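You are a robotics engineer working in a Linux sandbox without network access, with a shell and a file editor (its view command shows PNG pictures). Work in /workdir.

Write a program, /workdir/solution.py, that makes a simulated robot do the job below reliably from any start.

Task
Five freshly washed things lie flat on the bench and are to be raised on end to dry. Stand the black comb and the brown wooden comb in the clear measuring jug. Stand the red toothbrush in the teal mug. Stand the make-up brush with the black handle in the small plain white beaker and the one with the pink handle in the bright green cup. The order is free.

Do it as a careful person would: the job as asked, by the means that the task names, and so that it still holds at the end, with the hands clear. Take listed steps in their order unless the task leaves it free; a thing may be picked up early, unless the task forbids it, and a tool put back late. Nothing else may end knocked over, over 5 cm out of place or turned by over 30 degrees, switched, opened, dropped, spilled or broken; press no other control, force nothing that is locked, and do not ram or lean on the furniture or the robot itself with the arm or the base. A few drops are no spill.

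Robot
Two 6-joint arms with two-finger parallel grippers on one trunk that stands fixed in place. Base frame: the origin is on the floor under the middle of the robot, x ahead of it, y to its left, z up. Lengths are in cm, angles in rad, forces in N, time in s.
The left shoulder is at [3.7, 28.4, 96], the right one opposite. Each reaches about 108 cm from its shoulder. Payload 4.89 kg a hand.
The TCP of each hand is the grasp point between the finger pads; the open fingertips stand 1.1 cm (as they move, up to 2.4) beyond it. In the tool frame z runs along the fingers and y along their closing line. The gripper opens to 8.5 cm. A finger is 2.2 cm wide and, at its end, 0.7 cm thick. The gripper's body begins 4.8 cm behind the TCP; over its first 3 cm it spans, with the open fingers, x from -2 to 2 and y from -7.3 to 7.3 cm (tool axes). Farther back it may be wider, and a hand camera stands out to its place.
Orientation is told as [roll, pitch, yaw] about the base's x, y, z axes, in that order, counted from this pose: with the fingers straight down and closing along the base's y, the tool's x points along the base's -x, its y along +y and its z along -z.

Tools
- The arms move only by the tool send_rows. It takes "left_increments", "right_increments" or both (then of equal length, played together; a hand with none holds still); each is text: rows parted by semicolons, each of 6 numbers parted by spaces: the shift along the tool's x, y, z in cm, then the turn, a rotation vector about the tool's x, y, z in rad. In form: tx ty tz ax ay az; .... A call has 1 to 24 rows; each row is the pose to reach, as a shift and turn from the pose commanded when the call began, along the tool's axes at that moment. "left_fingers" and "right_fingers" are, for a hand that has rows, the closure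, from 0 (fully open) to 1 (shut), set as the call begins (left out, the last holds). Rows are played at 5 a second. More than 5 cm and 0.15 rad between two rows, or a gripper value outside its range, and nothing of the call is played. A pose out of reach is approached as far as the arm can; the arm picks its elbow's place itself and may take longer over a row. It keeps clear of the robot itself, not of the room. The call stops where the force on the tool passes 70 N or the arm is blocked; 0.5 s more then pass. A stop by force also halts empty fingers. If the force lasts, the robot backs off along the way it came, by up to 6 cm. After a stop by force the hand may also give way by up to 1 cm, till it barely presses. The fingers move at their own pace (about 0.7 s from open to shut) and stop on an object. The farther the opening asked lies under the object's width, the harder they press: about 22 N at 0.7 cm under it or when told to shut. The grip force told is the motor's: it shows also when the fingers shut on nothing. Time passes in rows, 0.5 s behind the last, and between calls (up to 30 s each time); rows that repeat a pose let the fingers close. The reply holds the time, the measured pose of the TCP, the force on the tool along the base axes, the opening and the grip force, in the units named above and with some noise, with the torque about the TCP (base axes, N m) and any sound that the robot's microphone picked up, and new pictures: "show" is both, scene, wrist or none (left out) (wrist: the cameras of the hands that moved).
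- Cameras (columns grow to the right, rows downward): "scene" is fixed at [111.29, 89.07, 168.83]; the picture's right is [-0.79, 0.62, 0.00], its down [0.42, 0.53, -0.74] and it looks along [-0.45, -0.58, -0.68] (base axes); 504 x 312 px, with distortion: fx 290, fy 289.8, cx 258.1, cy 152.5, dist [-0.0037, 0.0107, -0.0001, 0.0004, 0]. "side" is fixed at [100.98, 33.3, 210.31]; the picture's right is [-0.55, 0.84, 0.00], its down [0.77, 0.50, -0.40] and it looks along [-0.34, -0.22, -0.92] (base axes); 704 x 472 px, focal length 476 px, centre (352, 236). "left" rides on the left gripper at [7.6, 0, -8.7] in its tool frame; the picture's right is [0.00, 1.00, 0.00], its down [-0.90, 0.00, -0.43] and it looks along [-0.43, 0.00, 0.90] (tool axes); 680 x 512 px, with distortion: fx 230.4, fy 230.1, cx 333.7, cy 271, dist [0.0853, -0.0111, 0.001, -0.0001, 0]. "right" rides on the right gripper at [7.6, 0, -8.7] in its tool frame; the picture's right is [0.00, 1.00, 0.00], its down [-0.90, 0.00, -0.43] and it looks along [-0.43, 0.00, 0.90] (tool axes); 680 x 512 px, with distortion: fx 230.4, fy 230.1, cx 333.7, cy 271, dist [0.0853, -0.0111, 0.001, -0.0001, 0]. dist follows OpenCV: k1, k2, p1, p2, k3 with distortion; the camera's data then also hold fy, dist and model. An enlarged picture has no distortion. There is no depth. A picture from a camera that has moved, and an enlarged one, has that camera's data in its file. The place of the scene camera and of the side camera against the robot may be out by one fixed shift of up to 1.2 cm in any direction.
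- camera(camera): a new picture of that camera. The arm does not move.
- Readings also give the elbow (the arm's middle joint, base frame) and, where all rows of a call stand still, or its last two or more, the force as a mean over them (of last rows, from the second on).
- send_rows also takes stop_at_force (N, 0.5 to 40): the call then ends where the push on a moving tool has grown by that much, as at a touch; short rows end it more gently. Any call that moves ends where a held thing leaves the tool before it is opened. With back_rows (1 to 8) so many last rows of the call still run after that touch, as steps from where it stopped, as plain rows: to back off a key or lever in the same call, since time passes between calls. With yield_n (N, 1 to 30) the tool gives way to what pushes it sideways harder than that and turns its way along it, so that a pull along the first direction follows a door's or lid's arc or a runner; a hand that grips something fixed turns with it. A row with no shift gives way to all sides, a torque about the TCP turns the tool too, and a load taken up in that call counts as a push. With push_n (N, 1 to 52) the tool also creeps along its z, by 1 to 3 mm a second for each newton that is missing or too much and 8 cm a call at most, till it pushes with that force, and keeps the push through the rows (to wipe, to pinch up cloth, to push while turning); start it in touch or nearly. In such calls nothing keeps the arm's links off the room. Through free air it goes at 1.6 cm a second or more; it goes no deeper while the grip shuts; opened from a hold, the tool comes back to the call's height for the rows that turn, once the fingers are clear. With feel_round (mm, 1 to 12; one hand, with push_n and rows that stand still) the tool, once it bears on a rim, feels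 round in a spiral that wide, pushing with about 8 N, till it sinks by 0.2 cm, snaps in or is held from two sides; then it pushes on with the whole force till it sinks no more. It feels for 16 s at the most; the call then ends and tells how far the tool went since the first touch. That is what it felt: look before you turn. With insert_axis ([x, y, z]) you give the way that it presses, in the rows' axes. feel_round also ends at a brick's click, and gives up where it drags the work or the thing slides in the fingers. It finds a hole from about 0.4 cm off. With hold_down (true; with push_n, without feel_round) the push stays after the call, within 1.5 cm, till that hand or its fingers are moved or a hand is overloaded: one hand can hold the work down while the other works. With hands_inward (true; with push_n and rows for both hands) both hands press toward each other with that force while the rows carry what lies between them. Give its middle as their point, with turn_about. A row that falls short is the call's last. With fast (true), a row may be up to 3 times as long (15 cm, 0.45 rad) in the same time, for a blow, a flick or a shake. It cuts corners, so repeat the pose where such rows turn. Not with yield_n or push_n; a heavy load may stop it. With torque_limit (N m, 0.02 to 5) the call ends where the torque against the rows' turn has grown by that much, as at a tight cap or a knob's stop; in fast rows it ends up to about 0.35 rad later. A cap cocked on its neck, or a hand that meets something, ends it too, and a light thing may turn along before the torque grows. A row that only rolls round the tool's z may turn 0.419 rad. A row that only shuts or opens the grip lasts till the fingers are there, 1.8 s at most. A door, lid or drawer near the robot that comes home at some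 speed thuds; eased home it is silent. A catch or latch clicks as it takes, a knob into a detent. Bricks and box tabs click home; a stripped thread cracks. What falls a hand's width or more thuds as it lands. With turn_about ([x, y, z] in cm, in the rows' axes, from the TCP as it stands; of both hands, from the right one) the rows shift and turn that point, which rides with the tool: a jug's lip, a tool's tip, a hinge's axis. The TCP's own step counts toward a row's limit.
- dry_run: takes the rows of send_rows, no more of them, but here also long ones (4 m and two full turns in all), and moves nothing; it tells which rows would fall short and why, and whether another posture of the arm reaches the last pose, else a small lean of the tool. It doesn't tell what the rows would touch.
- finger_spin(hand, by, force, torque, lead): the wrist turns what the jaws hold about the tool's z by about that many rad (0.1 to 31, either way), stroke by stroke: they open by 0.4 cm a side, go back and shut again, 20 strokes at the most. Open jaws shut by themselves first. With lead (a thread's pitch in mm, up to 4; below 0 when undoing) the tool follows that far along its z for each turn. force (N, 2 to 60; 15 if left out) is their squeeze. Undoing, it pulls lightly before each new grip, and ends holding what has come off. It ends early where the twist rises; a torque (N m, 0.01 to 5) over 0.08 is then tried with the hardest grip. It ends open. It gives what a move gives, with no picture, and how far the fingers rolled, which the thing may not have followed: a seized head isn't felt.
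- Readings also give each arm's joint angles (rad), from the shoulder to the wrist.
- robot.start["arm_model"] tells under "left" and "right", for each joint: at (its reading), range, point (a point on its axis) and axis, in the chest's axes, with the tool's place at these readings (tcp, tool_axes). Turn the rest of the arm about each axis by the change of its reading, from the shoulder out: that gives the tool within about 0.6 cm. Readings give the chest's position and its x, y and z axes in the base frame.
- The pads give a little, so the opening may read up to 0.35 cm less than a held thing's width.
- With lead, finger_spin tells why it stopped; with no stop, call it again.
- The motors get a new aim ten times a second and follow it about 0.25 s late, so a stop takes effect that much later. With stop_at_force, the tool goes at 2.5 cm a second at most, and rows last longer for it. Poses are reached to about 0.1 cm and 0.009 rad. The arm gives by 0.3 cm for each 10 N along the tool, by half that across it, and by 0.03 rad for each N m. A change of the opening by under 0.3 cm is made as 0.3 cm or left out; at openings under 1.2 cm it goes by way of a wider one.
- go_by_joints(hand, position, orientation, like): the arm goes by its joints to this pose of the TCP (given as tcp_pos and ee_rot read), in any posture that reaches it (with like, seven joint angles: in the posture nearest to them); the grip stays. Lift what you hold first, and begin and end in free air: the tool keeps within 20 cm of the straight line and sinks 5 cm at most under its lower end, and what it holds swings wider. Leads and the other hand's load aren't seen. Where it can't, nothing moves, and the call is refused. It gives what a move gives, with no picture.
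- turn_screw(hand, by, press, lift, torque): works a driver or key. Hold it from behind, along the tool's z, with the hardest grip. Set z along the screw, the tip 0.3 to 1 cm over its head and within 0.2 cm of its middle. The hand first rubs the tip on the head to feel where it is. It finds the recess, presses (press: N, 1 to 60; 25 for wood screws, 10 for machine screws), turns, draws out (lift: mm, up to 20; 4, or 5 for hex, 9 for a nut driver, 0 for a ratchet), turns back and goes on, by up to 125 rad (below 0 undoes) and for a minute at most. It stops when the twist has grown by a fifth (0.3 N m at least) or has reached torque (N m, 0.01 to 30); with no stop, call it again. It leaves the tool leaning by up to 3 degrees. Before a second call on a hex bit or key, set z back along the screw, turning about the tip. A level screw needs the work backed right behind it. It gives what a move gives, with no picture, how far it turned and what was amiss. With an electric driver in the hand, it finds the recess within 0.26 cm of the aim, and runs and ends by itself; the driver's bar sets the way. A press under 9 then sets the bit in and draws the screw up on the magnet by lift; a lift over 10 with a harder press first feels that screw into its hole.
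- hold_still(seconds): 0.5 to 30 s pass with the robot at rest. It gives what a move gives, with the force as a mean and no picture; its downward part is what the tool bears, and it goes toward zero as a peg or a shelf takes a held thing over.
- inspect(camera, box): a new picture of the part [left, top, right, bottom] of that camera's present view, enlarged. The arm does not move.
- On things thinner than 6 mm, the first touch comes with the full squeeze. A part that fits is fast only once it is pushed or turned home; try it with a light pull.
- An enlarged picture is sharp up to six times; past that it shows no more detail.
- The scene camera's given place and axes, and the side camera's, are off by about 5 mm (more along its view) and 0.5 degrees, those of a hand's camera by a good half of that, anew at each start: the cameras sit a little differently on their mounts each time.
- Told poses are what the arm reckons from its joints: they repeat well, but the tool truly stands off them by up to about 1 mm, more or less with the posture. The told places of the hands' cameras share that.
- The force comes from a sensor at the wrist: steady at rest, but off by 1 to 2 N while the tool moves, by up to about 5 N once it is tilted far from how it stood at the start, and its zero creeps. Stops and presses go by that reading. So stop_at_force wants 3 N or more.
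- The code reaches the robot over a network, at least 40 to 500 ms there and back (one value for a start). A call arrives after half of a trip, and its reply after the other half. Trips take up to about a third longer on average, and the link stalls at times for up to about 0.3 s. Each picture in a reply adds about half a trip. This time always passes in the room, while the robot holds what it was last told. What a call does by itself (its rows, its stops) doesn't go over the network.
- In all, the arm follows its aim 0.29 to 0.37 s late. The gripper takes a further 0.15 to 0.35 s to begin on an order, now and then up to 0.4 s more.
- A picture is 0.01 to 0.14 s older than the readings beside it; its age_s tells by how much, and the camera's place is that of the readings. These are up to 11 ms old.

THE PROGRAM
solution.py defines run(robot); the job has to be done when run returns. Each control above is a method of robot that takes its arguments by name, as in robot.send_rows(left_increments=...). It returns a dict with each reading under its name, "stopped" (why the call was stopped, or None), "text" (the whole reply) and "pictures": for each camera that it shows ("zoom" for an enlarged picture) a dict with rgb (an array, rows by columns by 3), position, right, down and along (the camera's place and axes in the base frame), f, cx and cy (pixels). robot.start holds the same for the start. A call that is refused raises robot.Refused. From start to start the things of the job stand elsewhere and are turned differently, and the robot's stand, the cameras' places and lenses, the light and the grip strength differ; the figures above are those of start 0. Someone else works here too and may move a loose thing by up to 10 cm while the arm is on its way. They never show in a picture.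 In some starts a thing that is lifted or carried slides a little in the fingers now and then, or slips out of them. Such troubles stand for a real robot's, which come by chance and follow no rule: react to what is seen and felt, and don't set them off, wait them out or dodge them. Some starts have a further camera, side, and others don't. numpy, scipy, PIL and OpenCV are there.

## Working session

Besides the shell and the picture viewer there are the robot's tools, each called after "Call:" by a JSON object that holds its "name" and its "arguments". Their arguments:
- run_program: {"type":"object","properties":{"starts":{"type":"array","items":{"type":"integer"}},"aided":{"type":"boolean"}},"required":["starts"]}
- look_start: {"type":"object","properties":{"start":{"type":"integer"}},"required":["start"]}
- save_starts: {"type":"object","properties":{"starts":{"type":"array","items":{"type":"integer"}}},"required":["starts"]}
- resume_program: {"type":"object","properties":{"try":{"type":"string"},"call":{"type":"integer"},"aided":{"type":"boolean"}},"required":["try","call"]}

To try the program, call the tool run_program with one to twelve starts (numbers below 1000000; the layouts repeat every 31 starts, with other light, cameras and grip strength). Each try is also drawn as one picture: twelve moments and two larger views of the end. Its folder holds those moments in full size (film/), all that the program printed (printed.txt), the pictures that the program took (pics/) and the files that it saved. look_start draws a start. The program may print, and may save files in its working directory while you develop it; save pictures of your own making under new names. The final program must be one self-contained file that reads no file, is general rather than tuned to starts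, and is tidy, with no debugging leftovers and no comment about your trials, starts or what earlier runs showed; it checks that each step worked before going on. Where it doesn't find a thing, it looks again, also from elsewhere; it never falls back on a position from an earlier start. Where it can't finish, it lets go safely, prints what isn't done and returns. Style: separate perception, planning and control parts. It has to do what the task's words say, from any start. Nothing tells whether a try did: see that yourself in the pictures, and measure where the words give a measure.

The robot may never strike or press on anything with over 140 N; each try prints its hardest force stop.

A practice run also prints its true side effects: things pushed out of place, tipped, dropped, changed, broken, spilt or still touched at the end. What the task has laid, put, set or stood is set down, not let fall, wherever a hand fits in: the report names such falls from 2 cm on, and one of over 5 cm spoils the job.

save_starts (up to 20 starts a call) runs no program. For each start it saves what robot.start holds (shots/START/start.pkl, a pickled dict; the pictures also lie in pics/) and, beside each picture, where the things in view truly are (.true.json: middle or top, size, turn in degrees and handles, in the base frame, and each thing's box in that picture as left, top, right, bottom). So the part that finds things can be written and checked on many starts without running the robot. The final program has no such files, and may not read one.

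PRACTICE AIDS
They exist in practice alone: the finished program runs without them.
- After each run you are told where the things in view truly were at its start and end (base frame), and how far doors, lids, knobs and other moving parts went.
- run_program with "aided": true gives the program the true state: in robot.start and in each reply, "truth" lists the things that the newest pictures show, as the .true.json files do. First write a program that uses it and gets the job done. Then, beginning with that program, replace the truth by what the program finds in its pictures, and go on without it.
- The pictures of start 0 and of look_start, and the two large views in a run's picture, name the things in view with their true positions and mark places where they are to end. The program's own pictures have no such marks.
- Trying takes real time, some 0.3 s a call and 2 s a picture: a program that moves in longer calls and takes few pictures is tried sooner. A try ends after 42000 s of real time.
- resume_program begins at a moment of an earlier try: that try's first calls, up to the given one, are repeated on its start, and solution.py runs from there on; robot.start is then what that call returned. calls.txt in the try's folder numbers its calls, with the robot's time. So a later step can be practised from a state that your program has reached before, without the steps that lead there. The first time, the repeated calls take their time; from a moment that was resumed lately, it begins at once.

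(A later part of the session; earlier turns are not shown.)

```bash
cd /workdir && cat src/p0_base.py src/p1_models.py
```

```text
"""Stand two combs, a toothbrush and two make-up brushes in their vessels.

Each thing is pinched near its head by a hand that leans over that head, turned
upright, and set down handle first so that it leans on the vessel's rim.

Parts: descriptions, perception (hand cameras only), planning, control, the job.
Lengths are in cm and angles in rad; places are in the base frame.
"""
from contextlib import suppress
from dataclasses import dataclass, field, replace
from functools import cache, partial
from itertools import product

import cv2
import numpy as np
from scipy import ndimage
from scipy.spatial.distance import cdist
from scipy.spatial.transform import Rotation, Slerp

HANDS = ("left", "right")
UP = np.array([0.0, 0.0, 1.0])
TOOL_DOWN = np.diag([-1.0, 1.0, -1.0])


def unit(v):
    v = np.asarray(v, float)
    return v / np.maximum(np.linalg.norm(v, axis=-1, keepdims=True), 1e-9)


def heading(angle):
    """Level unit vectors at the given compass angles."""
    angle = np.asarray(angle, float)
    return np.stack([np.cos(angle), np.sin(angle), np.zeros_like(angle)], -1)


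def turn(vector):
    """Rotation matrices of rotation vectors, of any leading shape."""
    vector = np.asarray(vector, float)
    return Rotation.from_rotvec(vector.reshape(-1, 3)).as_matrix().reshape(vector.shape + (3,))


def frame(position, axes):
    """4x4 poses from positions and 3x3 matrices whose columns are the axes."""
    shape = np.broadcast_shapes(np.shape(position)[:-1], np.shape(axes)[:-2])
    pose = np.zeros(shape + (4, 4))
    pose[..., :3, :3], pose[..., :3, 3], pose[..., 3, 3] = axes, position, 1.0
    return pose


def transform(pose, points):
    """Points (n, 3) carried by poses (..., 4, 4), as (..., n, 3)."""
    return points @ np.swapaxes(pose[..., :3, :3], -1, -2) + pose[..., None, :3, 3]


def shifted(pose, offset):
    return frame(pose[..., :3, 3] + offset, pose[..., :3, :3])


def combos(*values):
    """Every combination of the given values, one per row."""
    return np.stack(np.meshgrid(*values, indexing="ij"), -1).reshape(-1, len(values))


def tool_pose(reading, hand):
    axes = Rotation.from_euler("xyz", reading[hand + "_ee_rot"]).as_matrix() @ TOOL_DOWN
    return frame(np.array(reading[hand + "_tcp_pos"], float), axes)


# ======================================================================================
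# Descriptions: what the vessels, the things and the hand are like
# ======================================================================================

BENCH_HEIGHTS = np.arange(78.0, 94.0, 0.25)    # the bench top is measured within this range
AREA = np.array([[42.0, -92.0], [118.0, 88.0]])  # the level region that is searched
RELIEF_CELL = 0.5


@dataclass(frozen=True)
class VesselKind:
    """An open cone. Radii are outer ones; a clear vessel has a handle and a spout."""
    name: str
    colour: str
    base: float
    rim: float
    height: float
    wall: float = 0.3
    floor: float = 0.5

    @property
    def clear(self):
        return self.colour == "tint"


JUG = VesselKind("clear measuring jug", "tint", 4.9, 5.95, 14.5, 0.25, 0.4)
MUG = VesselKind("teal mug", "teal", 3.0, 3.6, 10.0)
CUP = VesselKind("bright green cup", "green", 3.3, 4.0, 7.5)
BEAKER = VesselKind("white beaker", "white", 2.7, 3.2, 8.0)
VESSELS = (MUG, CUP, BEAKER, JUG)
JUG_HANDLE = np.array([[5.9, 13.0], [8.8, 13.0], [9.6, 12.4], [9.6, 3.0]])  # (radius, height)


@dataclass(frozen=True)
class ThingKind:
    """A long thing. Its own x runs from the handle's end (the foot) to the head."""
    name: str
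    vessel: VesselKind
    outline: tuple      # (x, least y, greatest y) as it lies
    parts: tuple        # (from x, to x, colour); the first is the handle
    level: float        # height of its axis as it lies
    grips: tuple        # x of the places where it is pinched to be stood up
    slope: float = 0.0  # rise of its axis toward the head as it lies
    flat: bool = False  # flat things show either face and need level jaws

    @property
    def length(self):
        return self.outline[-1][0]

    def edges(self, x):
        knots = np.array(self.outline)
        return np.interp(x, knots[:, 0], knots[:, 1]), np.interp(x, knots[:, 0], knots[:, 2])

    def width(self, x):
        low, high = self.edges(x)
        return high - low


def comb(name, colour, length, grips):
    half = length / 2
    outline = ((0, -1.4, 0.5), (half - 2, -1.4, -0.05), (half, -1.4, -0.45),
               (half + 0.1, -1.4, 1.4), (length, -1.4, 1.4))
    parts = ((0, half, colour), (half, length, colour))
    return ThingKind(name, JUG, outline, parts, 0.25, grips, flat=True)


def make_up_brush(name, colour, vessel):
    radii = ((0, 0.4), (8.4, 0.75), (10.9, 0.8), (13.0, 1.1), (14.3, 0.9), (14.8, 0.3))
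    parts = ((0, 8.4, colour), (8.7, 10.6, "metal"), (10.9, 14.8, "hair"))
    return ThingKind(name, vessel, tuple((x, -r, r) for x, r in radii), parts, 0.9, (9.9,), 0.02)


def toothbrush(name, colour, vessel):
    radii = ((0, 0.4), (7, 0.7), (9.9, 0.58), (10, 0.3), (15.1, 0.3), (15.2, 0.55), (18, 0.55))
    parts = ((0, 10, colour), (10, 15.1, colour), (15.3, 18, "bristle"))
    return ThingKind(name, vessel, tuple((x, -r, r) for x, r in radii), parts, 0.45, (13.0,))


THINGS = (      # short ones first: they are less in the way once they stand
    make_up_brush("black make-up brush", "black", BEAKER),
    make_up_brush("pink make-up brush", "pink", CUP),
    toothbrush("red toothbrush", "red", MUG),
    comb("black comb", "black", 19.0, (16.0, 17.2)),
    comb("brown comb", "brown", 24.0, (17.0, 18.5, 20.0)),
)


def chain(start, end, radius, count):
    """Spheres (x, y, z, radius) along a line; the ends may have a leading shape."""
    share = np.linspace(0, 1, count)[:, None]
    centres = np.asarray(start)[..., None, :] * (1 - share) + np.asarray(end)[..., None, :] * share
    return np.concatenate([centres, np.full(centres.shape[:-1] + (1,), radius)], -1)


def carried(poses, spheres):
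    """Spheres of a moving frame at each of its poses."""
    centres = transform(poses, spheres[:, :3])
    return np.concatenate([centres, np.broadcast_to(spheres[:, 3:], centres.shape[:-1] + (1,))], -1)


@dataclass
class Vessel:
    kind: VesselKind
    centre: np.ndarray      # of its underside
    handles: tuple = ()     # compass angles at which its handle may be
    score: float = 0.0

    def fittings(self):
        """Spheres that fill the handle and the spout."""
        spheres = [np.zeros((0, 4))]
        for out in heading(self.handles):
            knots = self.centre + JUG_HANDLE[:, :1] * out + JUG_HANDLE[:, 1:] * UP
            spout = self.centre - self.kind.rim * out + (self.kind.height - 1.0) * UP
            spheres += [chain(knots[0], knots[1], 1.2, 3), chain(knots[2], knots[3], 1.2, 8), np.r_[spout, 1.3]]
        return np.vstack(spheres)

    def offset(self, other):
        return float(np.linalg.norm(self.centre - other.centre))

    def hides(self, eye, points):
        """Whether the vessel's wall stands between an eye above it and the points."""
        kind, place = self.kind, points - self.centre
        ray = (eye - points) * (kind.height - place[..., 2:]) / np.maximum(eye[2] - points[..., 2:], 0.1)
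        nearest = np.clip(-(place * ray)[..., :2].sum(-1) / ((ray[..., :2] ** 2).sum(-1) + 1e-9), 0, 1)

        def outside(at):
            return np.hypot(at[..., 0], at[..., 1]) - kind.base - (kind.rim - kind.base) * at[..., 2] / kind.height

        crossed = np.where(outside(place) < 0, outside(place + ray) > -kind.wall,
                           np.minimum(outside(place + nearest[..., None] * ray), outside(place + ray)) < 0.2)
        return crossed & (place[..., 2] < kind.height)

    @property
    def mouth(self):
        return self.centre + self.kind.height * UP


@dataclass
class Thing:
    kind: ThingKind
    pose: np.ndarray        # its own frame, with the origin at the foot
    score: float = 0.0

    def point(self, x):
        return self.pose[:3, 3] + np.multiply.outer(x, self.pose[:3, 0])

    @property
    def middle(self):
        return self.point(self.kind.length / 2)

    def spheres(self):
        return carried(self.pose, thing_spheres(self.kind))

    def coincides(self, other):
        """Whether most of it lies where another thing does."""
        return np.median(cdist(self.spheres()[:, :3], other.spheres()[:, :3]).min(1)) < 0.9

    def offset(self, other):
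        """How far its ends lie from those of another sighting, at the most."""
        ends = np.array([0, self.kind.length])
        return float(np.linalg.norm(self.point(ends) - other.point(ends), axis=1).max())


@dataclass
class Load:
    """A thing in a hand."""
    hand: str
    kind: ThingKind
    hold: np.ndarray        # the thing's pose in the tool frame
    width: float            # between the pads

    def spheres(self):
        return carried(self.hold, thing_spheres(self.kind))


def thing_spheres(kind):
    """Spheres that fill a thing, in its own frame."""
    x = np.linspace(0.4, kind.length - 0.4, int(kind.length))
    low, high = kind.edges(x)
    if kind.flat:
        return np.vstack([np.c_[x, y, 0 * x, 0 * x + 0.35] for y in (low + 0.3, high - 0.3)])
    return np.c_[x, 0 * x, 0 * x, high]


JAW_MAX = 8.5
PAD_HALF_WIDTH = 1.1
PAD_THICKNESS = 0.75
PAD_GIVE = 0.05             # by which the hand gives at a light touch
CAMERA_PLACE = np.array([7.6, 0, -8.7])
CAMERA_SPHERES = np.array([[8.3, 0, -10.0, 2.4], [6.5, 0, -12.0, 1.6], [4.5, 0, -13.0, 1.6]])


def fingertip(opening):
    """How far the fingertips stand beyond the TCP: they swing forward as the jaws shut."""
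    return 1.1 + np.sqrt(5.75 ** 2 - (opening / 2 - 0.55) ** 2) - 4.4


def pad_spheres(opening):
    tip, y = fingertip(opening), (opening + PAD_THICKNESS) / 2
    centres = combos([-0.7, 0, 0.7], [-y, y], tip - np.array([0.4, 1.1, 1.9, 2.7]))
    return np.c_[centres, np.full(len(centres), 0.45)]


def gripper_spheres(opening):
    """Spheres that fill the gripper behind its pads, in the tool frame."""
    tip, half, shut = fingertip(opening), opening / 2, 1 - opening / JAW_MAX
    knuckle = (6.2 - 0.65 * shut ** 2, -8.8 + 2.4 * shut)
    links = (((half + 0.8, tip - 1.8), (half + 0.9, tip - 3.6), 0.65, 0.3, 3),
             ((half + 1.0, tip - 4.4), (half + 2.5, tip - 5.1), 0.8, 0.6, 2),
             ((half + 2.6, tip - 5.3), knuckle, 0.85, 0.5, 5),
             ((half + 0.8, tip - 4.5), (1.6, -7.5), 0.9, 1.1, 4))
    parts = [chain([x, side * a[0], a[1]], [x, side * b[0], b[1]], radius, count)
             for a, b, radius, spread, count in links
             for side in (-1, 1) for x in (-spread, spread)]
    parts.append(chain([0, -3.2, -8.3], [0, 3.2, -8.3], 2.0, 4))
    parts.append(chain([0, 0, -11.0], [0, 0, -14.0], 3.9, 2))
    return np.vstack(parts)


def hand_spheres(opening):
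    return np.vstack([pad_spheres(opening), gripper_spheres(opening), CAMERA_SPHERES])
```

```bash
cd /workdir && sed -n 1,400p src/p2_perception.py
```

```text
# ======================================================================================
# Perception
# ======================================================================================

SEARCH = 26.0               # how far round its last place a lost thing is sought
# Scores, from 0 to 1, that count as a sighting:
VESSEL_SEEN, CLEAR_VESSEL_SEEN, VESSEL_PLAINLY_SEEN = 0.35, 0.17, 0.47
LYING_SEEN, STILL_SEEN, PLAINLY_SEEN = 0.45, 0.33, 0.62
HELD_SEEN, STANDING_SEEN, FALLEN_SEEN = 0.5, 0.3, 0.42
LAYER_SCALE = np.float32(2000)  # colour layers are stored as whole numbers
LOOKS = {                   # the ways in which a colour may show, in glare and in shadow
    "black": ("black", "matt black", "dark"), "brown": ("brown", "matt brown"),
    "pink": ("pink", "any pink", "pink in green"), "red": ("red", "any red"),
}


def ramp(value, none, full):
    return np.clip((value - none) / (full - none), 0, 1)


def band(value, a, b, c, d):
    return ramp(value, a, b) * ramp(value, d, c)


def blur(image, sigma):
    return cv2.GaussianBlur(image.astype(np.float32), (0, 0), sigma)


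def lookup(image, u, v):
    """Bilinear samples of an image at pixel coordinates of any shape."""
    pad = -u.size % 512 or 512
    maps = [np.pad(c.ravel().astype(np.float32), (0, pad)).reshape(-1, 512) for c in (u, v)]
    values = cv2.remap(image, *maps, cv2.INTER_LINEAR, borderMode=cv2.BORDER_CONSTANT)
    return values.reshape((-1,) + image.shape[2:])[:u.size].reshape(u.shape + image.shape[2:])


def colour_layers(rgb):
    """How much each pixel is of each colour, judged against the bench's wood beside it."""
    log = np.log(blur(rgb, 0.6) + 10)
    a, b, light = log[..., 0] - log[..., 1], log[..., 1] - log[..., 2], log.mean(2)
    woody = (a > 0.03) & (a < 0.4) & (b > 0.1) & (b < 0.6) & (light > 3.7)
    if woody.sum() < 500:
        woody[:] = True
    for spread in (1.0, 0.1):
        near = woody & (abs(a - np.median(a[woody])) < spread) & (abs(b - np.median(b[woody])) < spread)
        woody = near if near.any() else woody
    a, b = a - np.median(a[woody]), b - np.median(b[woody])
    wood = band(a, -0.10, -0.06, 0.07, 0.11) * band(b, -0.16, -0.10, 0.12, 0.2) * ramp(light, 3.3, 3.7)
    size = wood.shape[::-1]
    sums = [cv2.resize(blur(cv2.resize(layer, None, fx=0.125, fy=0.125, interpolation=cv2.INTER_AREA), 2.5), size)
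            for layer in (light * wood, wood)]
    shade = light - (sums[0] + 0.01 * np.median(light[woody])) / (sums[1] + 0.01)
    slope = np.hypot(*np.gradient(light))
    layers = {
        "wood": wood * ramp(shade, -0.6, -0.35),
        "matt black": band(a, -0.45, -0.3, 0.02, 0.12) * ramp(b, -0.55, -0.4)
        * np.maximum(ramp(b, -0.08, -0.17) * ramp(shade, -0.1, -0.4), ramp(shade, -0.4, -0.8)),
        "dark": ramp(shade, -1.0, -1.7),
        "matt brown": band(a, 0.08, 0.18, 0.55, 0.7) * band(b, -0.22, -0.12, 0.2, 0.35) * ramp(shade, 0.0, -0.25),
        "any red": ramp(a, 0.08, 0.28) * ramp(b, -0.65, -0.5) * ramp(b - 0.25 * a, -0.12, -0.22),
        "any pink": band(a, 0.03, 0.15, 0.5, 0.65) * band(b, -0.7, -0.55, -0.3, -0.15),
        "hair": band(a, -0.03, 0.07, 0.4, 0.55) * band(b, -0.45, -0.3, -0.03, 0.08) * ramp(shade, -0.3, -0.6),
        "metal": band(a, -0.15, -0.08, 0.2, 0.3) * band(b, -0.25, -0.15, 0.2, 0.3) * ramp(shade, -0.8, -0.45),
        "white": band(a, -0.3, -0.2, -0.06, -0.01) * band(b, -0.42, -0.32, -0.15, -0.08) * ramp(shade, -1.2, -0.9),
        "green": ramp(a, -0.2, -0.4) * ramp(b, -0.05, 0.1),
        "teal": ramp(a, -0.25, -0.45) * band(b, -0.6, -0.48, -0.1, 0.0),
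        "tint": -(light + 2 * b),       # clear plastic darkens and greys what lies behind it
        "edge": np.minimum(slope / (4 * np.median(slope[woody]) + 1e-4), 1),
        "grain": np.clip(blur(light, 1.2) - blur(light, 5), -0.05, 0.05) * cv2.erode(wood, np.ones((9, 9))),
        "tone": np.dstack([2 * a, 2 * b, shade]),
    }
    glare = band(a, -0.3, -0.2, -0.05, 0.0) * band(b, -0.55, -0.42, -0.18, -0.1)
    sheen = band(a, -0.02, 0.06, 0.3, 0.45) * band(b, -0.35, -0.27, -0.14, -0.08)
    layers["black"] = np.maximum(layers["matt black"], 0.65 * glare)
    layers["brown"] = np.maximum(layers["matt brown"], 0.65 * sheen)
    layers["red"] = layers["any red"] * (0.4 + 0.6 * ramp(a, 0.3, 0.65))
    layers["pink"] = layers["any pink"] * ramp(b, -0.2, -0.33) * ramp(shade, -0.4, -0.15)
    layers["pink in green"] = band(a, -0.35, -0.15, 0.5, 0.65) * band(b, -0.7, -0.55, -0.15, -0.05) \
        * ramp(blur(layers["green"], 8), 0.1, 0.3)
    layers["bristle"] = np.maximum(0.5 * layers["red"], band(a, -0.3, -0.2, 0.2, 0.4) * band(b, -0.55, -0.42, -0.18, -0.1))
    return {name: np.rint(layer * LAYER_SCALE).astype(np.int16) for name, layer in layers.items()}


class Camera:
    """The lens and place of one picture; mount is the camera's offset in the tool frame."""

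    def __init__(self, picture, tool, mount=np.zeros(3)):
        self.eye = np.asarray(picture["position"], float) + tool[:3, :3] @ mount
        self.axes = np.array([picture["right"], picture["down"], picture["along"]], float)
        self.focal = picture["f"], picture.get("fy", picture["f"])
        self.middle = picture["cx"], picture["cy"]
        self.dist = picture.get("dist", np.zeros(5))

    def pixels(self, points):
        """Pixel coordinates of points; those behind or far beside the lens get (-9, -9)."""
        local = (points - self.eye) @ self.axes.T
        depth = np.maximum(local[..., 2], 1e-3)
        x, y = local[..., 0] / depth, local[..., 1] / depth
        k1, k2, p1, p2, k3 = self.dist
        r = np.minimum(x * x + y * y, 4.0)
        gain = 1 + r * (k1 + r * (k2 + r * k3))
        u = self.focal[0] * (x * gain + 2 * p1 * x * y + p2 * (r + 2 * x * x)) + self.middle[0]
        v = self.focal[1] * (y * gain + 2 * p2 * x * y + p1 * (r + 2 * y * y)) + self.middle[1]
        return np.where(r < 4, u, -9), np.where(r < 4, v, -9)


class View(Camera):
    """A hand camera's picture, sorted by colour, with the gripper masked out."""

    def __init__(self, reading, hand, mount):
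        picture, self.tool = reading["pictures"][hand], tool_pose(reading, hand)
        super().__init__(picture, self.tool, mount)
        self.layers = colour_layers(picture["rgb"])
        self.open = np.zeros(picture["rgb"].shape[:2], np.uint8)
        self.open[2:-2, 2:-2] = 255
        opening = float(np.clip(reading[hand + "_grip_width"], 0, JAW_MAX))
        self.mask(carried(self.tool, pad_spheres(opening)), 0.0)
        self.mask(carried(self.tool, gripper_spheres(opening)), 0.15)

    def mask(self, spheres, margin):
        """Leave out the pixels that show these spheres."""
        ring = heading(np.linspace(0, 2 * np.pi, 12, endpoint=False))
        centres = spheres[:, :3]
        sight = unit(centres - self.eye)
        across = unit(np.cross(sight, self.axes[0]))
        spokes = ring[:, :1] * across[:, None] + ring[:, 1:2] * np.cross(sight, across)[:, None]
        u, v = self.pixels(centres[:, None] + spokes * (1.05 * spheres[:, 3, None, None] + margin))
        for outline in np.stack([u, v], -1):
            outline = outline[outline[:, 0] != -9].round().astype(np.int32)
            if len(outline) > 2:
                cv2.fillConvexPoly(self.open, outline, 0)

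    def locate(self, points, vessels=()):
        """The pixels of points, and whether the picture shows them past the vessels."""
        pixels = self.pixels(points)
        seen = lookup(self.open, *pixels) > 252
        sight = unit(points - self.eye) if vessels else None
        for vessel in vessels:
            if not vessel.kind.clear:
                toward = vessel.centre + vessel.kind.height / 2 * UP - self.eye
                bound = np.hypot(vessel.kind.rim + 0.5, vessel.kind.height / 2)
                in_line = seen & (sight @ toward > np.sqrt(max(toward @ toward - bound ** 2, 0)))
                seen[in_line] = ~vessel.hides(self.eye, points[in_line])
        return pixels, seen

    def read(self, layer, pixels):
        return lookup(self.layers[layer], *pixels) / LAYER_SCALE

    def sample(self, layer, points, vessels=()):
        pixels, seen = self.locate(points, vessels)
        return self.read(layer, pixels), seen

    def detail(self, points):
        """The weight of this view at the points: near and steep views count most."""
        ray = points - self.eye
        distance = np.linalg.norm(ray, axis=-1)
        return np.minimum((40 / distance) ** 2 * (0.1 + 0.9 * (ray[..., 2] / distance) ** 2), 3.0)

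    def onto(self, points, height):
        """Where the sight lines through the points meet a level, or each of a column of levels."""
        ray = points - self.eye
        return self.eye + ray * (height - self.eye[2]) / np.minimum(ray[..., 2:], -1e-3)


def polish(score, start, steps, rounds=5):
    """Climb a score, which takes rows of parameters, on ever finer grids."""
    pattern = combos(*[[0, -step, step] if step else [0] for step in steps])
    best = np.asarray(start, float)
    for level in range(rounds):
        for _ in range(6):
            trials = best + pattern / 2 ** level
            values = score(trials)
            best = trials[np.argmax(values)]
            if np.argmax(values) == 0:
                break
    return best, float(values.max())


def best_of(fits, least=0.0):
    """The fit with the highest score, or None if none scores enough."""
    return max((fit for fit in fits if fit and fit.score > least), key=lambda fit: fit.score, default=None)


def peaks(rows, values, count, apart):
    """Indices of the best rows that lie apart from each other."""
    values, chosen = values.astype(float), []
    while len(chosen) < count and np.isfinite(values).any():
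        chosen.append(int(np.argmax(values)))
        values[np.linalg.norm(rows - rows[chosen[-1]], axis=1) < apart] = -np.inf
    return chosen


def level_grid(step, height, low=AREA[0], high=AREA[1]):
    x, y = np.meshgrid(np.arange(low[0], high[0], step), np.arange(low[1], high[1], step), indexing="ij")
    return np.stack([x, y, np.full_like(x, height)], -1)


def camera_mount(readings, hand):
    """The camera's offset from its stated place, from where its pictures show the open pads."""
    tool = tool_pose(readings[-1], hand)
    camera = Camera(readings[-1]["pictures"][hand], tool)
    brightest = np.max([reading["pictures"][hand]["rgb"] for reading in readings], 0)
    image = np.log(brightest.mean(2) + 20).astype(np.float32)
    x, y, z = PAD_HALF_WIDTH, JAW_MAX / 2, fingertip(JAW_MAX) - 0.2
    edges = [(chain([x, s * (y + 0.15), z], [x, s * (y + 0.55), z], 0, 5), [0, 0, 1]) for s in (-1, 1)]
    edges += [(chain([0.8 * x, s * y, z], [-0.8 * x, s * y, z], 0, 8), [0, -s, 0]) for s in (-1, 1)]
    edges += [(chain([-x, s * y, z - 0.4], [-x, s * y, z - 3.1], 0, 10), [0, -s, 0]) for s in (-1, 1)]
    points = np.vstack([line[:, :3] for line, _ in edges])
    outward = np.vstack([np.tile(normal, (len(line), 1)) for line, normal in edges])

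    def contrast(mounts, gap=0.07):
        outer, inner = (lookup(image, *camera.pixels(transform(tool, points + side * outward - mounts[:, None])))
                        for side in (gap, -gap))
        return (outer - inner).mean(1) - 0.1 * (mounts ** 2).sum(1)

    trials = combos(*[np.arange(-0.6, 0.61, 0.15)] * 3)
    return polish(contrast, trials[np.argmax(contrast(trials, 0.15))], [0.08] * 3, 3)[0]


def bench_height(views):
    """The level at which the views agree best on the grain of the wood."""
    def agreement(height):
        points = level_grid(0.5, height)
        grain, seen = map(np.array, zip(*(view.sample("grain", points) for view in views)))
        grain = grain * seen
        return (grain.sum(0) ** 2 - (grain ** 2).sum(0)).sum() / (grain ** 2 * (seen.sum(0) - 1)).sum()

    coarse = max(BENCH_HEIGHTS[::4], key=agreement)
    return float(max(BENCH_HEIGHTS[abs(BENCH_HEIGHTS - coarse) < 1], key=agreement))


def fused(views, layer, points, vessels=()):
    """A layer's mean over the views that show the points."""
    total, weights = 0.0, 1e-3
    for view in views:
        values, seen = view.sample(layer, points, vessels)
        weight = seen * view.detail(points)
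        total, weights = total + weight * values, weights + weight
    return (total / weights).astype(np.float32)


def bench_outline(views, height):
    """The convex outline of the wooden top."""
    points = level_grid(0.5, height)
    wood = (fused(views, "wood", points) > 0.5).astype(np.uint8)
    labels, _ = ndimage.label(cv2.morphologyEx(wood, cv2.MORPH_OPEN, np.ones((5, 5), np.uint8)))
    labels[labels == 0] = -1
    largest = np.argmax(np.bincount(labels[labels > 0], minlength=1))
    return cv2.convexHull(points[labels == largest][:, :2].astype(np.float32))[:, 0]


def inset(outline, points):
    """How far level points lie inside a convex outline."""
    along = unit(np.roll(outline, -1, 0) - outline)
    inward = np.c_[-along[:, 1], along[:, 0]]
    inward *= np.sign(((outline.mean(0) - outline) * inward).sum(1, keepdims=True))
    return (points[..., :2] @ inward.T - (outline * inward).sum(1)).min(-1)


def relief(views, height, outline):
    """How high whatever stands on the bench rises over each cell of the level grid.

    A place is empty where the views see wood through it; of the rest of a column,
    the top is where the views agree best on its colour.
    """
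    ground, rises = level_grid(RELIEF_CELL, height), np.arange(0.5, 26, 0.75)[:, None, None]
    solid, misfit = [], []
    for rise in rises.ravel():
        tones, seen = np.zeros((len(views),) + ground.shape, np.float32), np.zeros((len(views),) + ground.shape[:2], bool)
        wood = np.zeros(ground.shape[:2], np.float32)
        for i, view in enumerate(views):
            near = abs(ground[0, :, 1] - view.eye[1]) < 48
            pixels, seen[i][:, near] = view.locate(ground[:, near] + rise * UP)
            tones[i][:, near] = view.read("tone", pixels)
            wood[:, near] += seen[i][:, near] * view.read("wood", pixels)
        count = seen.sum(0)
        mean = (tones * seen[..., None]).sum(0) / np.maximum(count, 1)[..., None]
        misfit.append(blur((seen * np.minimum(abs(tones - mean).sum(-1), 1)).sum(0) / np.maximum(count - 1, 1), 1))
        solid.append((wood < 1.5) & (wood <= 0.4 * count) & (count > 1))
    grounded = np.cumsum(solid, 0) > 0.7 * np.arange(1, len(rises) + 1)[:, None, None]
    misfit = np.where(rises <= ((solid & grounded) * rises).max(0), misfit, np.inf)
    tops = ((misfit < misfit.min(0) + 0.04) * rises).max(0)
    flat = RELIEF_CELL * (fused(views, "wood", ground) < 0.25)
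    return np.maximum(ndimage.median_filter(tops, 3), flat) * (inset(outline, ground) > 1)


def distance_field(tops):
    """How far each cell over the level grid lies from a relief; negative within it."""
    def to_zeros(mask):
        return RELIEF_CELL * cv2.distanceTransform(mask.astype(np.uint8), cv2.DIST_L2, cv2.DIST_MASK_PRECISE).clip(0, 99)

    levels = np.arange(RELIEF_CELL / 2, 36, RELIEF_CELL, dtype=np.float32)
    beside = np.array([to_zeros(tops <= level) for level in levels])
    room = np.empty(tops.shape + levels.shape, np.float32)
    for i, level in enumerate(levels):
        below = slice(max(i - 24, 0), i + 1)
        outside = np.hypot(beside[below], (level - levels[below])[:, None, None]).min(0)
        room[..., i] = outside - np.minimum(to_zeros(tops > level), np.maximum(tops - level, 0))
    return room


# ---- Vessels -------------------------------------------------------------------------

def silhouette(view, kind, centres):
    """Points on the outline of vessels as the view casts it on the bench, and outward normals."""
    lift = view.eye[2] - centres[:, 2:]
    scale = lift / np.maximum(lift - kind.height, 1.0)
    offset = (centres - view.eye) * [1, 1, 0] * (scale - 1)
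    radius = kind.rim * scale
    distance = np.linalg.norm(offset, axis=1, keepdims=True) + 1e-6
    tangent = np.arccos(np.clip((kind.base - radius) / distance, -1, 1))
    ones, arc, side = np.ones_like(tangent), np.linspace(-1, 1, 20), np.linspace(0.15, 0.85, 5)
    angle = np.hstack([tangent * arc, np.pi + (np.pi - tangent) * arc[2::3], tangent + 0 * side, 0 * side - tangent])
    share = ones * np.r_[np.ones(20), np.zeros(6), side, side]
    real = (share == 1) | (tangent < 3.1)
    normals = heading(angle + np.arctan2(offset[:, 1:2], offset[:, :1]))
    reach = kind.base + share * (radius - kind.base)
    return centres[:, None] + share[..., None] * offset[:, None] + reach[..., None] * normals, normals, real


def outline_evidence(view, kind, centres, gap):
    """What one view says, point by point, about a vessel at each centre; and which points it shows."""
    points, normals, real = silhouette(view, kind, centres)
    inner, inner_seen = view.sample(kind.colour, points - gap * normals)
    outer, outer_seen = view.sample(kind.colour, points + gap * normals)
    seen = inner_seen & outer_seen & real
    if not kind.clear:
        return inner - outer * (1 - 0.6 * inner * view.sample("edge", points)[0]), seen
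    step = np.clip((inner - outer) / 0.12, -1, 1) * (0.3 + 0.7 * view.sample("metal", points - 2 * gap * normals)[0])
    out = np.tile(heading(np.linspace(0, 2 * np.pi, 18, endpoint=False)), (2, 1))
    radius, height = np.repeat([[kind.base, 0.2], [kind.rim - 0.1, kind.height]], 18, 0).T[..., None]
    circles = centres[:, None] + radius * out + height * UP
    edge, edge_seen = view.sample("edge", circles)
    beside = sum(view.sample("edge", circles + side * (gap + 0.35) * out)[0] for side in (-1, 1)) / 2
    return np.hstack([step, 1.5 * (edge - beside)]), np.hstack([seen, edge_seen])


def vessel_scores(views, kind, centres, gap=0.25):
    """How well a vessel shows at each centre (0 to 1), and the weight of the views that show it."""
    total, weights = np.zeros(len(centres)), np.zeros(len(centres))
    for view in views:
        detail = np.minimum(view.detail(centres), 1.5)
        near = np.flatnonzero(detail > 0.12)
        if len(near):
            evidence, seen = outline_evidence(view, kind, centres[near], gap)
            total[near] += detail[near] * (evidence * seen).mean(1)
            weights[near] += detail[near] * seen.mean(1)
    return total / (weights + 0.2), weights


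def least_score(kind):
    return CLEAR_VESSEL_SEEN if kind.clear else VESSEL_SEEN


def fit_vessel(views, kind, centre):
    def score(rows):
        return vessel_scores(views, kind, np.c_[rows, np.full(len(rows), centre[2])])[0]

    best, value = polish(score, centre[:2], [0.4, 0.4], 4)
    return Vessel(kind, np.r_[best, centre[2]], score=value)


def find_vessel(views, kind, centres):
    """The best fit of a vessel among candidate centres, or None."""
    if kind.clear:
        floor = centres[:, None] + 0.6 * kind.base * heading(np.arange(6))
        centres = centres[fused(views, "metal", floor).mean(1) > 0.5]
    else:
        centres = centres[fused(views, kind.colour, centres + UP * kind.height / 2) > 0.35]
    if not len(centres):
        return None
    values = vessel_scores(views, kind, centres, 0.6)[0]
    return best_of((fit_vessel(views, kind, centres[i]) for i in peaks(centres, values, 4, 2.5)), least_score(kind))


def vessel_near(views, vessel):
    """The best fit of a vessel in the neighbourhood of its last place, or None."""
    centres = level_grid(0.8, vessel.centre[2], vessel.centre[:2] - 12, vessel.centre[:2] + 12).reshape(-1, 3)
    same = fit_vessel(views, vessel.kind, vessel.centre)
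    moved = best_of([find_vessel(views, vessel.kind, centres)], same.score + 0.15)
    return best_of([same, moved], least_score(vessel.kind))


def handle_edges(views, jug, poses):
    """How well the edges of a jug's handle, spout and scale show at each of its poses."""
    (inner, top), _, (outer, _), (_, bottom) = JUG_HANDLE
    rim, height = jug.rim, jug.height
    lines = [([inner + 0.5, 1.1, top], [outer, 1.1, top], [0, 0.7, 0], 8),
             ([outer + 0.4, 0.8, top], [outer + 0.4, 0, top], [0.7, 0, 0], 2),
             ([outer, 1.0, top - 2], [outer, 0.9, bottom + 1], [0, 0.7, 0], 6),
             ([-rim - 1.0, 0.3, height], [-rim - 0.3, 1.9, height], [-0.6, 0.3, 0], 4)]
    points = [chain(a, b, 0, count)[:, :3] * [1, side, 1] for a, b, _, count in lines for side in (1, -1)]
    aside = [np.tile(off, (count, 1)) * [1, side, 1] for _, _, off, count in lines for side in (1, -1)]
    marks = np.array([[0.0, -np.interp(z, [0, height], [jug.base, rim]), z] for z in np.linspace(4, 13, 12)])
    points = np.vstack([*points, marks])
    aside = np.vstack([*aside, np.resize([[3.2, 1.1, 0], [-3.2, 1.1, 0]], marks.shape)])
    on, off = transform(poses, points), transform(poses, points + aside)
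    total, weights = 0.0, 1e-3
    for view in views:
```

```bash
cd /workdir && sed -n 400,760p src/p2_perception.py
```

```text
    for view in views:
        edge, seen = view.sample("edge", on)
        weight = seen * np.minimum(view.detail(on), 1.5)
        plain = 0.2 + 0.8 * view.sample("metal", off)[0]
        total = total + (weight * plain * (edge - view.sample("edge", off)[0])).sum(1)
        weights = weights + weight.sum(1)
    return total / weights


def handle_shade(views, poses):
    """How much darker than the bench on both sides a jug's handle shows at each of its poses."""
    (inner, top), _, (outer, _), (_, bottom) = JUG_HANDLE
    bars = (chain([inner + 1.0, 0, top], [outer - 0.3, 0, top], 0, 6),
            chain([outer, 0, top - 1.5], [outer, 0, bottom + 0.8], 0, 10))
    total, weights = 0.0, 4.0
    for bar, view in product(bars, views):
        points = transform(poses, bar[:, :3])
        across = unit(np.cross(points[:, -1:] - points[:, :1], points - view.eye))
        broad = np.minimum(abs((across * poses[:, None, :3, 1]).sum(-1, keepdims=True)), 1)
        half = broad + 0.3 * np.sqrt(1 - broad ** 2)
        weight, steps = np.minimum(view.detail(points), 1.5) * view.sample("metal", points)[0] ** 2, []
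        for side in (across, -across):
            on, on_seen = view.sample("tint", points + side * np.maximum(half - 0.6, 0))
            off, off_seen = view.sample("tint", points + side * (half + 0.6))
            weight = weight * on_seen * off_seen * view.sample("metal", points + side * (half + 0.6))[0]
            steps.append(np.clip((on - off) / 0.07, -1, 1))
        total, weights = total + (weight * np.min(steps, 0)).sum(1), weights + weight.sum(1)
    return total / weights


def handle_angles(views, jug):
    """The compass angles at which a jug's handle may be: one, unless the views leave it in doubt."""
    angles, views = np.radians(np.arange(0, 360, 3)), best_views(views, jug.mouth, 7)
    poses = frame(jug.centre, turn(angles[:, None] * UP))
    scores = handle_shade(views, poses) + 2 * handle_edges(views, jug.kind, poses)
    scores = ndimage.gaussian_filter1d(scores, 0.7, mode="wrap")
    return tuple(angles[i] for i in peaks(heading(angles), scores, 4, 0.35) if scores[i] > scores.max() - 0.15)


# ---- Things --------------------------------------------------------------------------

@cache
def pattern_of(kind, step=0.35):
    """Samples of each part: its colour and rows of (x, half widths aside, cm aside, weight).

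    Weights are positive on the part and negative in its surround; the thing's ends count more.
    """
    body = [(0, 0, 1), (0.5, 0, 1), (-0.5, 0, 1), (1, -0.15, 1), (-1, 0.15, 1)]
    surround = [(1, 0.2, -1), (1, 0.55, -1), (-1, -0.2, -1), (-1, -0.55, -1)]
    pattern = []
    for start, end, colour in kind.parts:
        rows = [(x, share, aside, weight * (2.5 if min(x, kind.length - x) < 1 else 1))
                for x in np.linspace(start + 0.15, end - 0.15, int((end - start) / step) + 1)
                for share, aside, weight in body + surround * (colour != "metal")]
        beyond = [x for tip, way in ((0, -1), (kind.length, 1)) if tip in (start, end)
                  for x in tip + way * np.arange(0.2, 1, step)]
        rows = np.array(rows + [(x, share, 0, -3) for x in beyond for share in (-0.7, 0, 0.7)])
        for side in (rows[:, 3] > 0, rows[:, 3] < 0):
            rows[side, 3] /= abs(rows[side, 3].sum())
        pattern.append((colour, rows))
    return pattern


def pattern_points(kind, rows, poses, eye):
    """Where the samples of a part lie, for each pose, when it is seen from an eye."""
    x, share, aside, _ = rows.T
    low, high = kind.edges(x)
    across, half = unit(np.cross(poses[:, :3, 0], poses[:, :3, 3] - eye)), (high - low) / 2
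    if kind.flat:
        broad, thin = (abs((across * poses[:, :3, axis]).sum(1, keepdims=True)) for axis in (1, 2))
        half = broad * half + thin * kind.level
    return transform(poses, np.c_[x, (low + high) / 2, 0 * x]) + (share * half + aside)[..., None] * across[:, None]


def joint_score(parts, shown):
    """One score from those of a thing's parts: every part that is in view has to fit, the handle most."""
    weights = np.minimum(2 * np.array(shown), 1)
    weights[0] *= 2
    mean = (weights * np.log(np.maximum(parts, 0) + 0.05)).sum(0) / (weights.sum(0) + 1e-6)
    return (np.exp(mean) - 0.05) * np.minimum(np.mean(shown, 0) / 0.5, 1) ** 0.5


def thing_scores(views, kind, poses, vessels=(), part_count=None):
    """How well a thing, or its first parts, shows at each pose, from 0 to 1."""
    middles = poses[:, :3, 3] + poses[:, :3, 0] * kind.length / 2
    vessels = [vessel for vessel in vessels if np.linalg.norm(vessel.centre - middles[0]) < 30]
    parts, shown = [], []
    for colour, rows in pattern_of(kind)[:part_count]:
        sides = np.c_[np.maximum(rows[:, 3], 0), np.maximum(-rows[:, 3], 0)]
        totals, weights, most = 0.0, 1e-3, 0.0
        for view in views:
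            pixels, seen = view.locate(pattern_points(kind, rows, poses, view.eye), vessels)
            values = np.array([view.read(look, pixels) for look in LOOKS.get(colour, [colour])])
            detail = view.detail(middles)[:, None]
            totals, weights = totals + detail * ((values * seen) @ sides), weights + detail * (seen @ sides)
            most = np.maximum(most, seen @ sides[:, 0])
        parts.append(((totals / weights) @ [1, -1]).max(0))
        shown.append(most)
    return joint_score(parts, shown)


def best_views(views, point, count=5):
    """Those of the views that show a point in most detail."""
    showing = [view for view in views if view.sample("wood", point[None])[1][0]] or views
    return sorted(showing, key=lambda view: -view.detail(point))[:count]


def fit_thing(views, kind, poses, start, steps, vessels=()):
    """The thing at the best of the poses that a function makes of rows of parameters near a start."""
    best, score = polish(lambda rows: thing_scores(views, kind, poses(rows), vessels), start, steps, 3)
    return Thing(kind, poses(best[None])[0], score)


def lying_poses(kind, rows, face):
    """Poses from rows of (x, y, z of the middle, compass angle, slope); face is 1 or -1."""
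    along = heading(rows[:, 3]) * np.cos(rows[:, 4:]) + UP * np.sin(rows[:, 4:])
    across = face * heading(rows[:, 3] + np.pi / 2)
    return frame(rows[:, :3] - along * kind.length / 2, np.stack([along, across, np.cross(along, across)], -1))


def find_lying(views, kind, height, vessels, low=AREA[0], high=AREA[1]):
    """The best fit of a thing that lies flat on the given level, or None."""
    cell = 0.25
    grid = level_grid(cell, height + kind.level, low, high)
    pattern = pattern_of(kind, 0.7)
    maps = {colour: blur(fused(views, colour, grid, vessels), 0.8) for colour in {colour for colour, _ in pattern}}
    key = maps[pattern[0][0]]
    slim = ((key > 0.25) & (key > blur(key, 6) + 0.08))[::2, ::2]
    seeds = grid[::2, ::2][slim][np.argsort((blur(key, 6) - key)[::2, ::2][slim])[:1200]]
    if not len(seeds):
        return None
    pivot = np.array([kind.parts[0][1] / 2, np.mean(kind.edges(kind.parts[0][1] / 2)), 0])
    rows, faces, values = [], [], []
    for face, angle in product((1, -1) if kind.flat else (1,), np.radians(np.arange(0, 360, 4))):
        pose = lying_poses(kind, np.array([[0, 0, 0, angle, 0]]), face)
        middles = seeds - transform(pose[0], pivot[None])
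        parts = []
        for colour, samples in pattern:
            cells = (middles[:, None, :2] + pattern_points(kind, samples, pose, 100 * UP)[..., :2] - low) / cell
            parts.append(lookup(maps[colour], cells[..., 1], cells[..., 0]) @ samples[:, 3])
        value = joint_score(parts, np.ones_like(parts))
        rows.append(np.r_[middles[np.argmax(value)], angle, kind.slope])
        faces.append(face)
        values.append(value.max())
    rows = np.array(rows)
    apart = np.c_[rows[:, :2], 8 * heading(rows[:, 3]), 5 * np.array(faces)]
    things = [Thing(kind, lying_poses(kind, rows[i:i + 1], faces[i])[0]) for i in peaks(apart, np.array(values), 3, 3.0)]
    return best_of(refit_lying(views, thing, vessels) for thing in things)


def refit_lying(views, thing, vessels):
    """The best fit of a thing near where it was, slid and turned on its level."""
    def poses(rows):
        spin = turn(rows[:, 2:] * UP)
        return frame(thing.middle + rows * [1, 1, 0] + spin @ (thing.pose[:3, 3] - thing.middle), spin @ thing.pose[:3, :3])

    return fit_thing(best_views(views, thing.middle), thing.kind, poses, np.zeros(3), [0.3, 0.3, 0.03], vessels)


def refit_held(views, load, tool, vessels):
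    """The best fit of a pinched thing that may have slid between the pads and swung about their closing line.

    One view can hardly tell a swing from a slide, so the fit scores only as well as its worst view.
    """
    thing = Thing(load.kind, tool @ load.hold)
    along, closing = thing.pose[:3, 0], tool[:3, 1]
    tip = tool[:3, 3] + tool[:3, 2] * fingertip(load.width)
    pinch = thing.point((tip - thing.pose[:3, 3]) @ along)

    def poses(rows):
        swing = turn(rows[:, 1:] * closing)
        return frame(pinch + swing @ (thing.pose[:3, 3] - pinch) + rows[:, :1] * (swing @ along), swing @ thing.pose[:3, :3])

    def scores(rows):
        return np.array([thing_scores([view], thing.kind, poses(rows), vessels, 1) for view in views])

    def merit(rows):
        return np.log(scores(rows) + 0.05).mean(0) - 0.04 * np.linalg.norm(rows / [1, 0.15], axis=1)

    trials = combos(np.arange(-3, 3.1, 0.5), np.radians(np.arange(-48, 49, 2)))
    best = polish(merit, trials[np.argmax(merit(trials))], [0.25, 0.02], 3)[0][None]
    return Thing(thing.kind, poses(best)[0], scores(best).min())


def find_propped(views, kind, height, vessels, place):
    """The best fit of a thing near a place that lies on top of others or leans on them, or None."""
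    views, fits = best_views(views, place, 4), []
    for view, rise in product(views[:2], (1.5, 5.0)):
        seed = find_lying([view], kind, height + rise, vessels, place[:2] - SEARCH, place[:2] + SEARCH)
        if seed is None:
            continue
        face, levels = np.sign(seed.pose[2, 2]), combos(*[height + kind.level + np.arange(0, 12, 0.8)] * 2)
        foot, head = (view.onto(seed.point(x), levels[:, i:i + 1]) for i, x in enumerate((0, kind.length)))
        along = unit(head - foot)
        trials = np.c_[(foot + head) / 2, np.arctan2(along[:, 1], along[:, 0]), np.arcsin(along[:, 2])]
        start = trials[np.argmax(thing_scores(views, kind, lying_poses(kind, trials, face), vessels))]
        fits.append(fit_thing(views, kind, partial(lying_poses, kind, face=face), start, [0.4, 0.4, 0.4, 0.04, 0.04], vessels))
    return best_of(fits)


def leaning_poses(kind, vessel, rows, head_up=True):
    """Poses of a thing that leans in a vessel with an end on its floor.

    The rows hold that end's x and y from the middle, the compass angle at which the thing
    meets the rim, its spin about itself (0: a face toward the rim) and its gap to the rim.
    """
    shape, (x, y, bearing, spin, gap) = vessel.kind, rows.T
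    depth, mouth = shape.height - shape.floor, shape.rim - shape.wall
    half = max(np.abs(kind.edges(depth)))
    reach = np.sqrt(mouth ** 2 - half ** 2) - kind.level - half * abs(np.sin(spin)) if kind.flat else mouth - half
    low = np.c_[x, y, 0 * x]
    along = unit(heading(bearing) * (reach - gap)[:, None] + depth * UP - low)
    low = low + vessel.centre + (shape.floor + 0.1) * UP
    if not head_up:
        low, along = low + kind.length * along, -along
    across = unit(np.cross(along, heading(bearing)))
    return frame(low, turn(along * spin[:, None]) @ np.stack([along, across, np.cross(along, across)], -1))


def find_standing(views, kind, vessel, vessels, head_up=True):
    """The best fit of a thing that leans in a vessel."""
    views = best_views(views, vessel.mouth)
    room = vessel.kind.base - vessel.kind.wall - 0.5
    spins = np.radians(np.arange(0, 360, 60)) if kind.flat else [0.0]
    bearing, ahead, aside, spin = combos(np.radians(np.arange(0, 360, 10)), [-1, -0.4, 0.1, 0.6], [-0.5, 0, 0.5], spins).T
    low = room * (heading(bearing) * ahead[:, None] + heading(bearing + np.pi / 2) * aside[:, None])
    trials = np.c_[low[:, :2], bearing, spin]

    def poses(rows):
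        inside = rows[:, :2] * room / np.maximum(np.linalg.norm(rows[:, :2], axis=1, keepdims=True), room)
        return leaning_poses(kind, vessel, np.c_[inside, rows[:, 2:], np.zeros(len(rows))], head_up)

    def scores(rows, views=views):
        each = np.sort([thing_scores([view], kind, poses(rows), vessels) for view in views], 0)
        return each[len(views) // 3:].mean(0)       # one of several views may be screened

    starts = trials[peaks(trials * [1, 1, 5, 1], scores(trials, views[:3]), 2, 2.0)]
    fits = [polish(scores, start, [0.5, 0.5, 0.08, 0.3 * kind.flat], 3) for start in starts]
    return best_of(Thing(kind, poses(row[None])[0], score) for row, score in fits)


# ---- The whole scene -----------------------------------------------------------------

@dataclass
class Scene:
    height: float           # of the bench top
    outline: np.ndarray     # of the bench top
    vessels: dict = field(default_factory=dict)
    things: dict = field(default_factory=dict)
    room: np.ndarray = None  # distance to the clutter, over the level grid and upward
    bumps: list = field(default_factory=list)   # tool poses at which a hand met something unforeseen

    def raise_by(self, rise):
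        """Correct the height of the bench, and of all that is on it."""
        self.height += rise
        self.vessels = {kind: replace(vessel, centre=vessel.centre + rise * UP) for kind, vessel in self.vessels.items()}
        self.things = {kind: replace(thing, pose=shifted(thing.pose, rise * UP)) for kind, thing in self.things.items()}

    def stands(self, kind):
        """Whether a thing was last seen with its foot on the floor of its vessel."""
        if kind not in self.things or kind.vessel not in self.vessels:
            return False
        thing, vessel = self.things[kind], self.vessels[kind.vessel]
        return np.linalg.norm(thing.point(0) - vessel.centre) < vessel.kind.base + 0.3 and thing.pose[2, 0] > 0.6

    def missing(self):
        return [kind for kind in VESSELS + THINGS if kind not in self.vessels and kind not in self.things]

    def spread(self):
        """Places spread along the near part of the bench."""
        (near, right), (_, left) = self.outline.min(0), self.outline.max(0)
        return [np.array([near + 18, y, self.height]) for y in np.linspace(right + 18, left - 18, 5)]

    def take_in(self, views, kinds=VESSELS + THINGS):
        for kind in kinds:
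            (self.seek_vessel if kind in VESSELS else self.seek_thing)(views, kind)

    def seek_vessel(self, views, kind):
        """Note where the views show a vessel: near its last place if it is there, else anywhere."""
        last = self.vessels.pop(kind, None)
        centres = level_grid(0.8, self.height).reshape(-1, 3)
        centres = centres[inset(self.outline, centres) > 0]
        for other in self.vessels.values():
            centres = centres[np.linalg.norm(centres - other.centre, axis=1) > kind.base + other.kind.base]
        vessel = (last and vessel_near(views, last)) or find_vessel(views, kind, centres)
        if vessel:
            if kind.clear:
                vessel.handles = last.handles if last and last.offset(vessel) < 1 else handle_angles(views, vessel)
            self.vessels[kind] = vessel

    def note_thing(self, kind, fits, least):
        """Note the best of a thing's fits that does not lie where another thing fits better."""
        others = [thing for thing in self.things.values() if thing.kind is not kind]
        thing = best_of([fit for fit in fits if fit and not any(
            other.score > fit.score and fit.coincides(other) for other in others)], least)
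        if thing:
            self.things[kind] = thing
        return thing

    def in_its_vessel(self, views, kind):
        """The best fit of a thing that stands where it is meant to, or None."""
        vessel = self.vessels.get(kind.vessel)
        return vessel and find_standing(views, kind, vessel, self.vessels.values())

    def seek_thing(self, views, kind):
        """Note where the views show a thing: in its vessel or flat on the bench."""
        stood, vessels = self.stands(kind), self.vessels.values()
        self.things.pop(kind, None)
        standing = self.in_its_vessel(views, kind)
        if stood and self.note_thing(kind, [standing], STANDING_SEEN):
            return
        if not self.note_thing(kind, [find_lying(views, kind, self.height, vessels)], LYING_SEEN):
            self.note_thing(kind, [standing], STANDING_SEEN)

    def seek_near(self, views, thing):
        """Note where near views show a lying thing: about where it was, unless it shows better elsewhere."""
        vessels, middle = self.vessels.values(), thing.middle[:2]
        same = refit_lying(views, thing, vessels)
        moved = find_lying(views, thing.kind, self.height, vessels, middle - SEARCH, middle + SEARCH)
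        fits = best_of([same], STILL_SEEN), best_of([moved], max(PLAINLY_SEEN, same.score + 0.05))
        return self.note_thing(thing.kind, fits, 0)

    def seek_fallen(self, views, kind, place):
        """Note where near views show a thing that may have come to rest in any way near a place."""
        vessels = self.vessels.values()
        flat = find_lying(views, kind, self.height, vessels, place[:2] - SEARCH, place[:2] + SEARCH)
        if self.note_thing(kind, [flat], PLAINLY_SEEN):
            return
        fits = [find_standing(views, kind, vessel, vessels, head_up) for vessel in vessels for head_up in (True, False)
                if np.linalg.norm(vessel.centre - place) < SEARCH]
        if not self.note_thing(kind, [flat, find_propped(views, kind, self.height, vessels, place), *fits], FALLEN_SEEN):
            self.note_thing(kind, [self.in_its_vessel(views, kind)], STANDING_SEEN)

    def map_clutter(self, views):
        """Note how far each place lies from whatever else stands on the bench."""
        tops, ground = relief(views, self.height, self.outline), level_grid(RELIEF_CELL, self.height)
        known = [np.r_[vessel.centre, vessel.kind.rim + 2.0][None] for vessel in self.vessels.values()]
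        known += [vessel.fittings() for vessel in self.vessels.values()] + [thing.spheres() for thing in self.things.values()]
        for x, y, _, radius in np.vstack(known + [np.zeros((0, 4))]):
            tops[np.hypot(ground[..., 0] - x, ground[..., 1] - y) < radius + 1.2] = 0
        tops = np.maximum(ndimage.grey_opening(tops, 3), np.minimum(tops, RELIEF_CELL))
        labels, count = ndimage.label(tops > 1.5)
        for label in range(1, count + 1):       # plain faces seem higher in their middles than they are
            blob = labels == label
            tops[blob] = 1.15 * np.minimum(tops[blob], np.percentile(tops[blob], 65))
        self.room = distance_field(tops)

    def clutter(self, points):
        """How far points lie from the clutter; negative within it."""
        cells = np.rint((points - np.r_[AREA[0], self.height + RELIEF_CELL / 2]) / RELIEF_CELL).astype(int)
        return self.room[tuple(np.moveaxis(np.clip(cells, 0, np.array(self.room.shape) - 1), -1, 0))]
```

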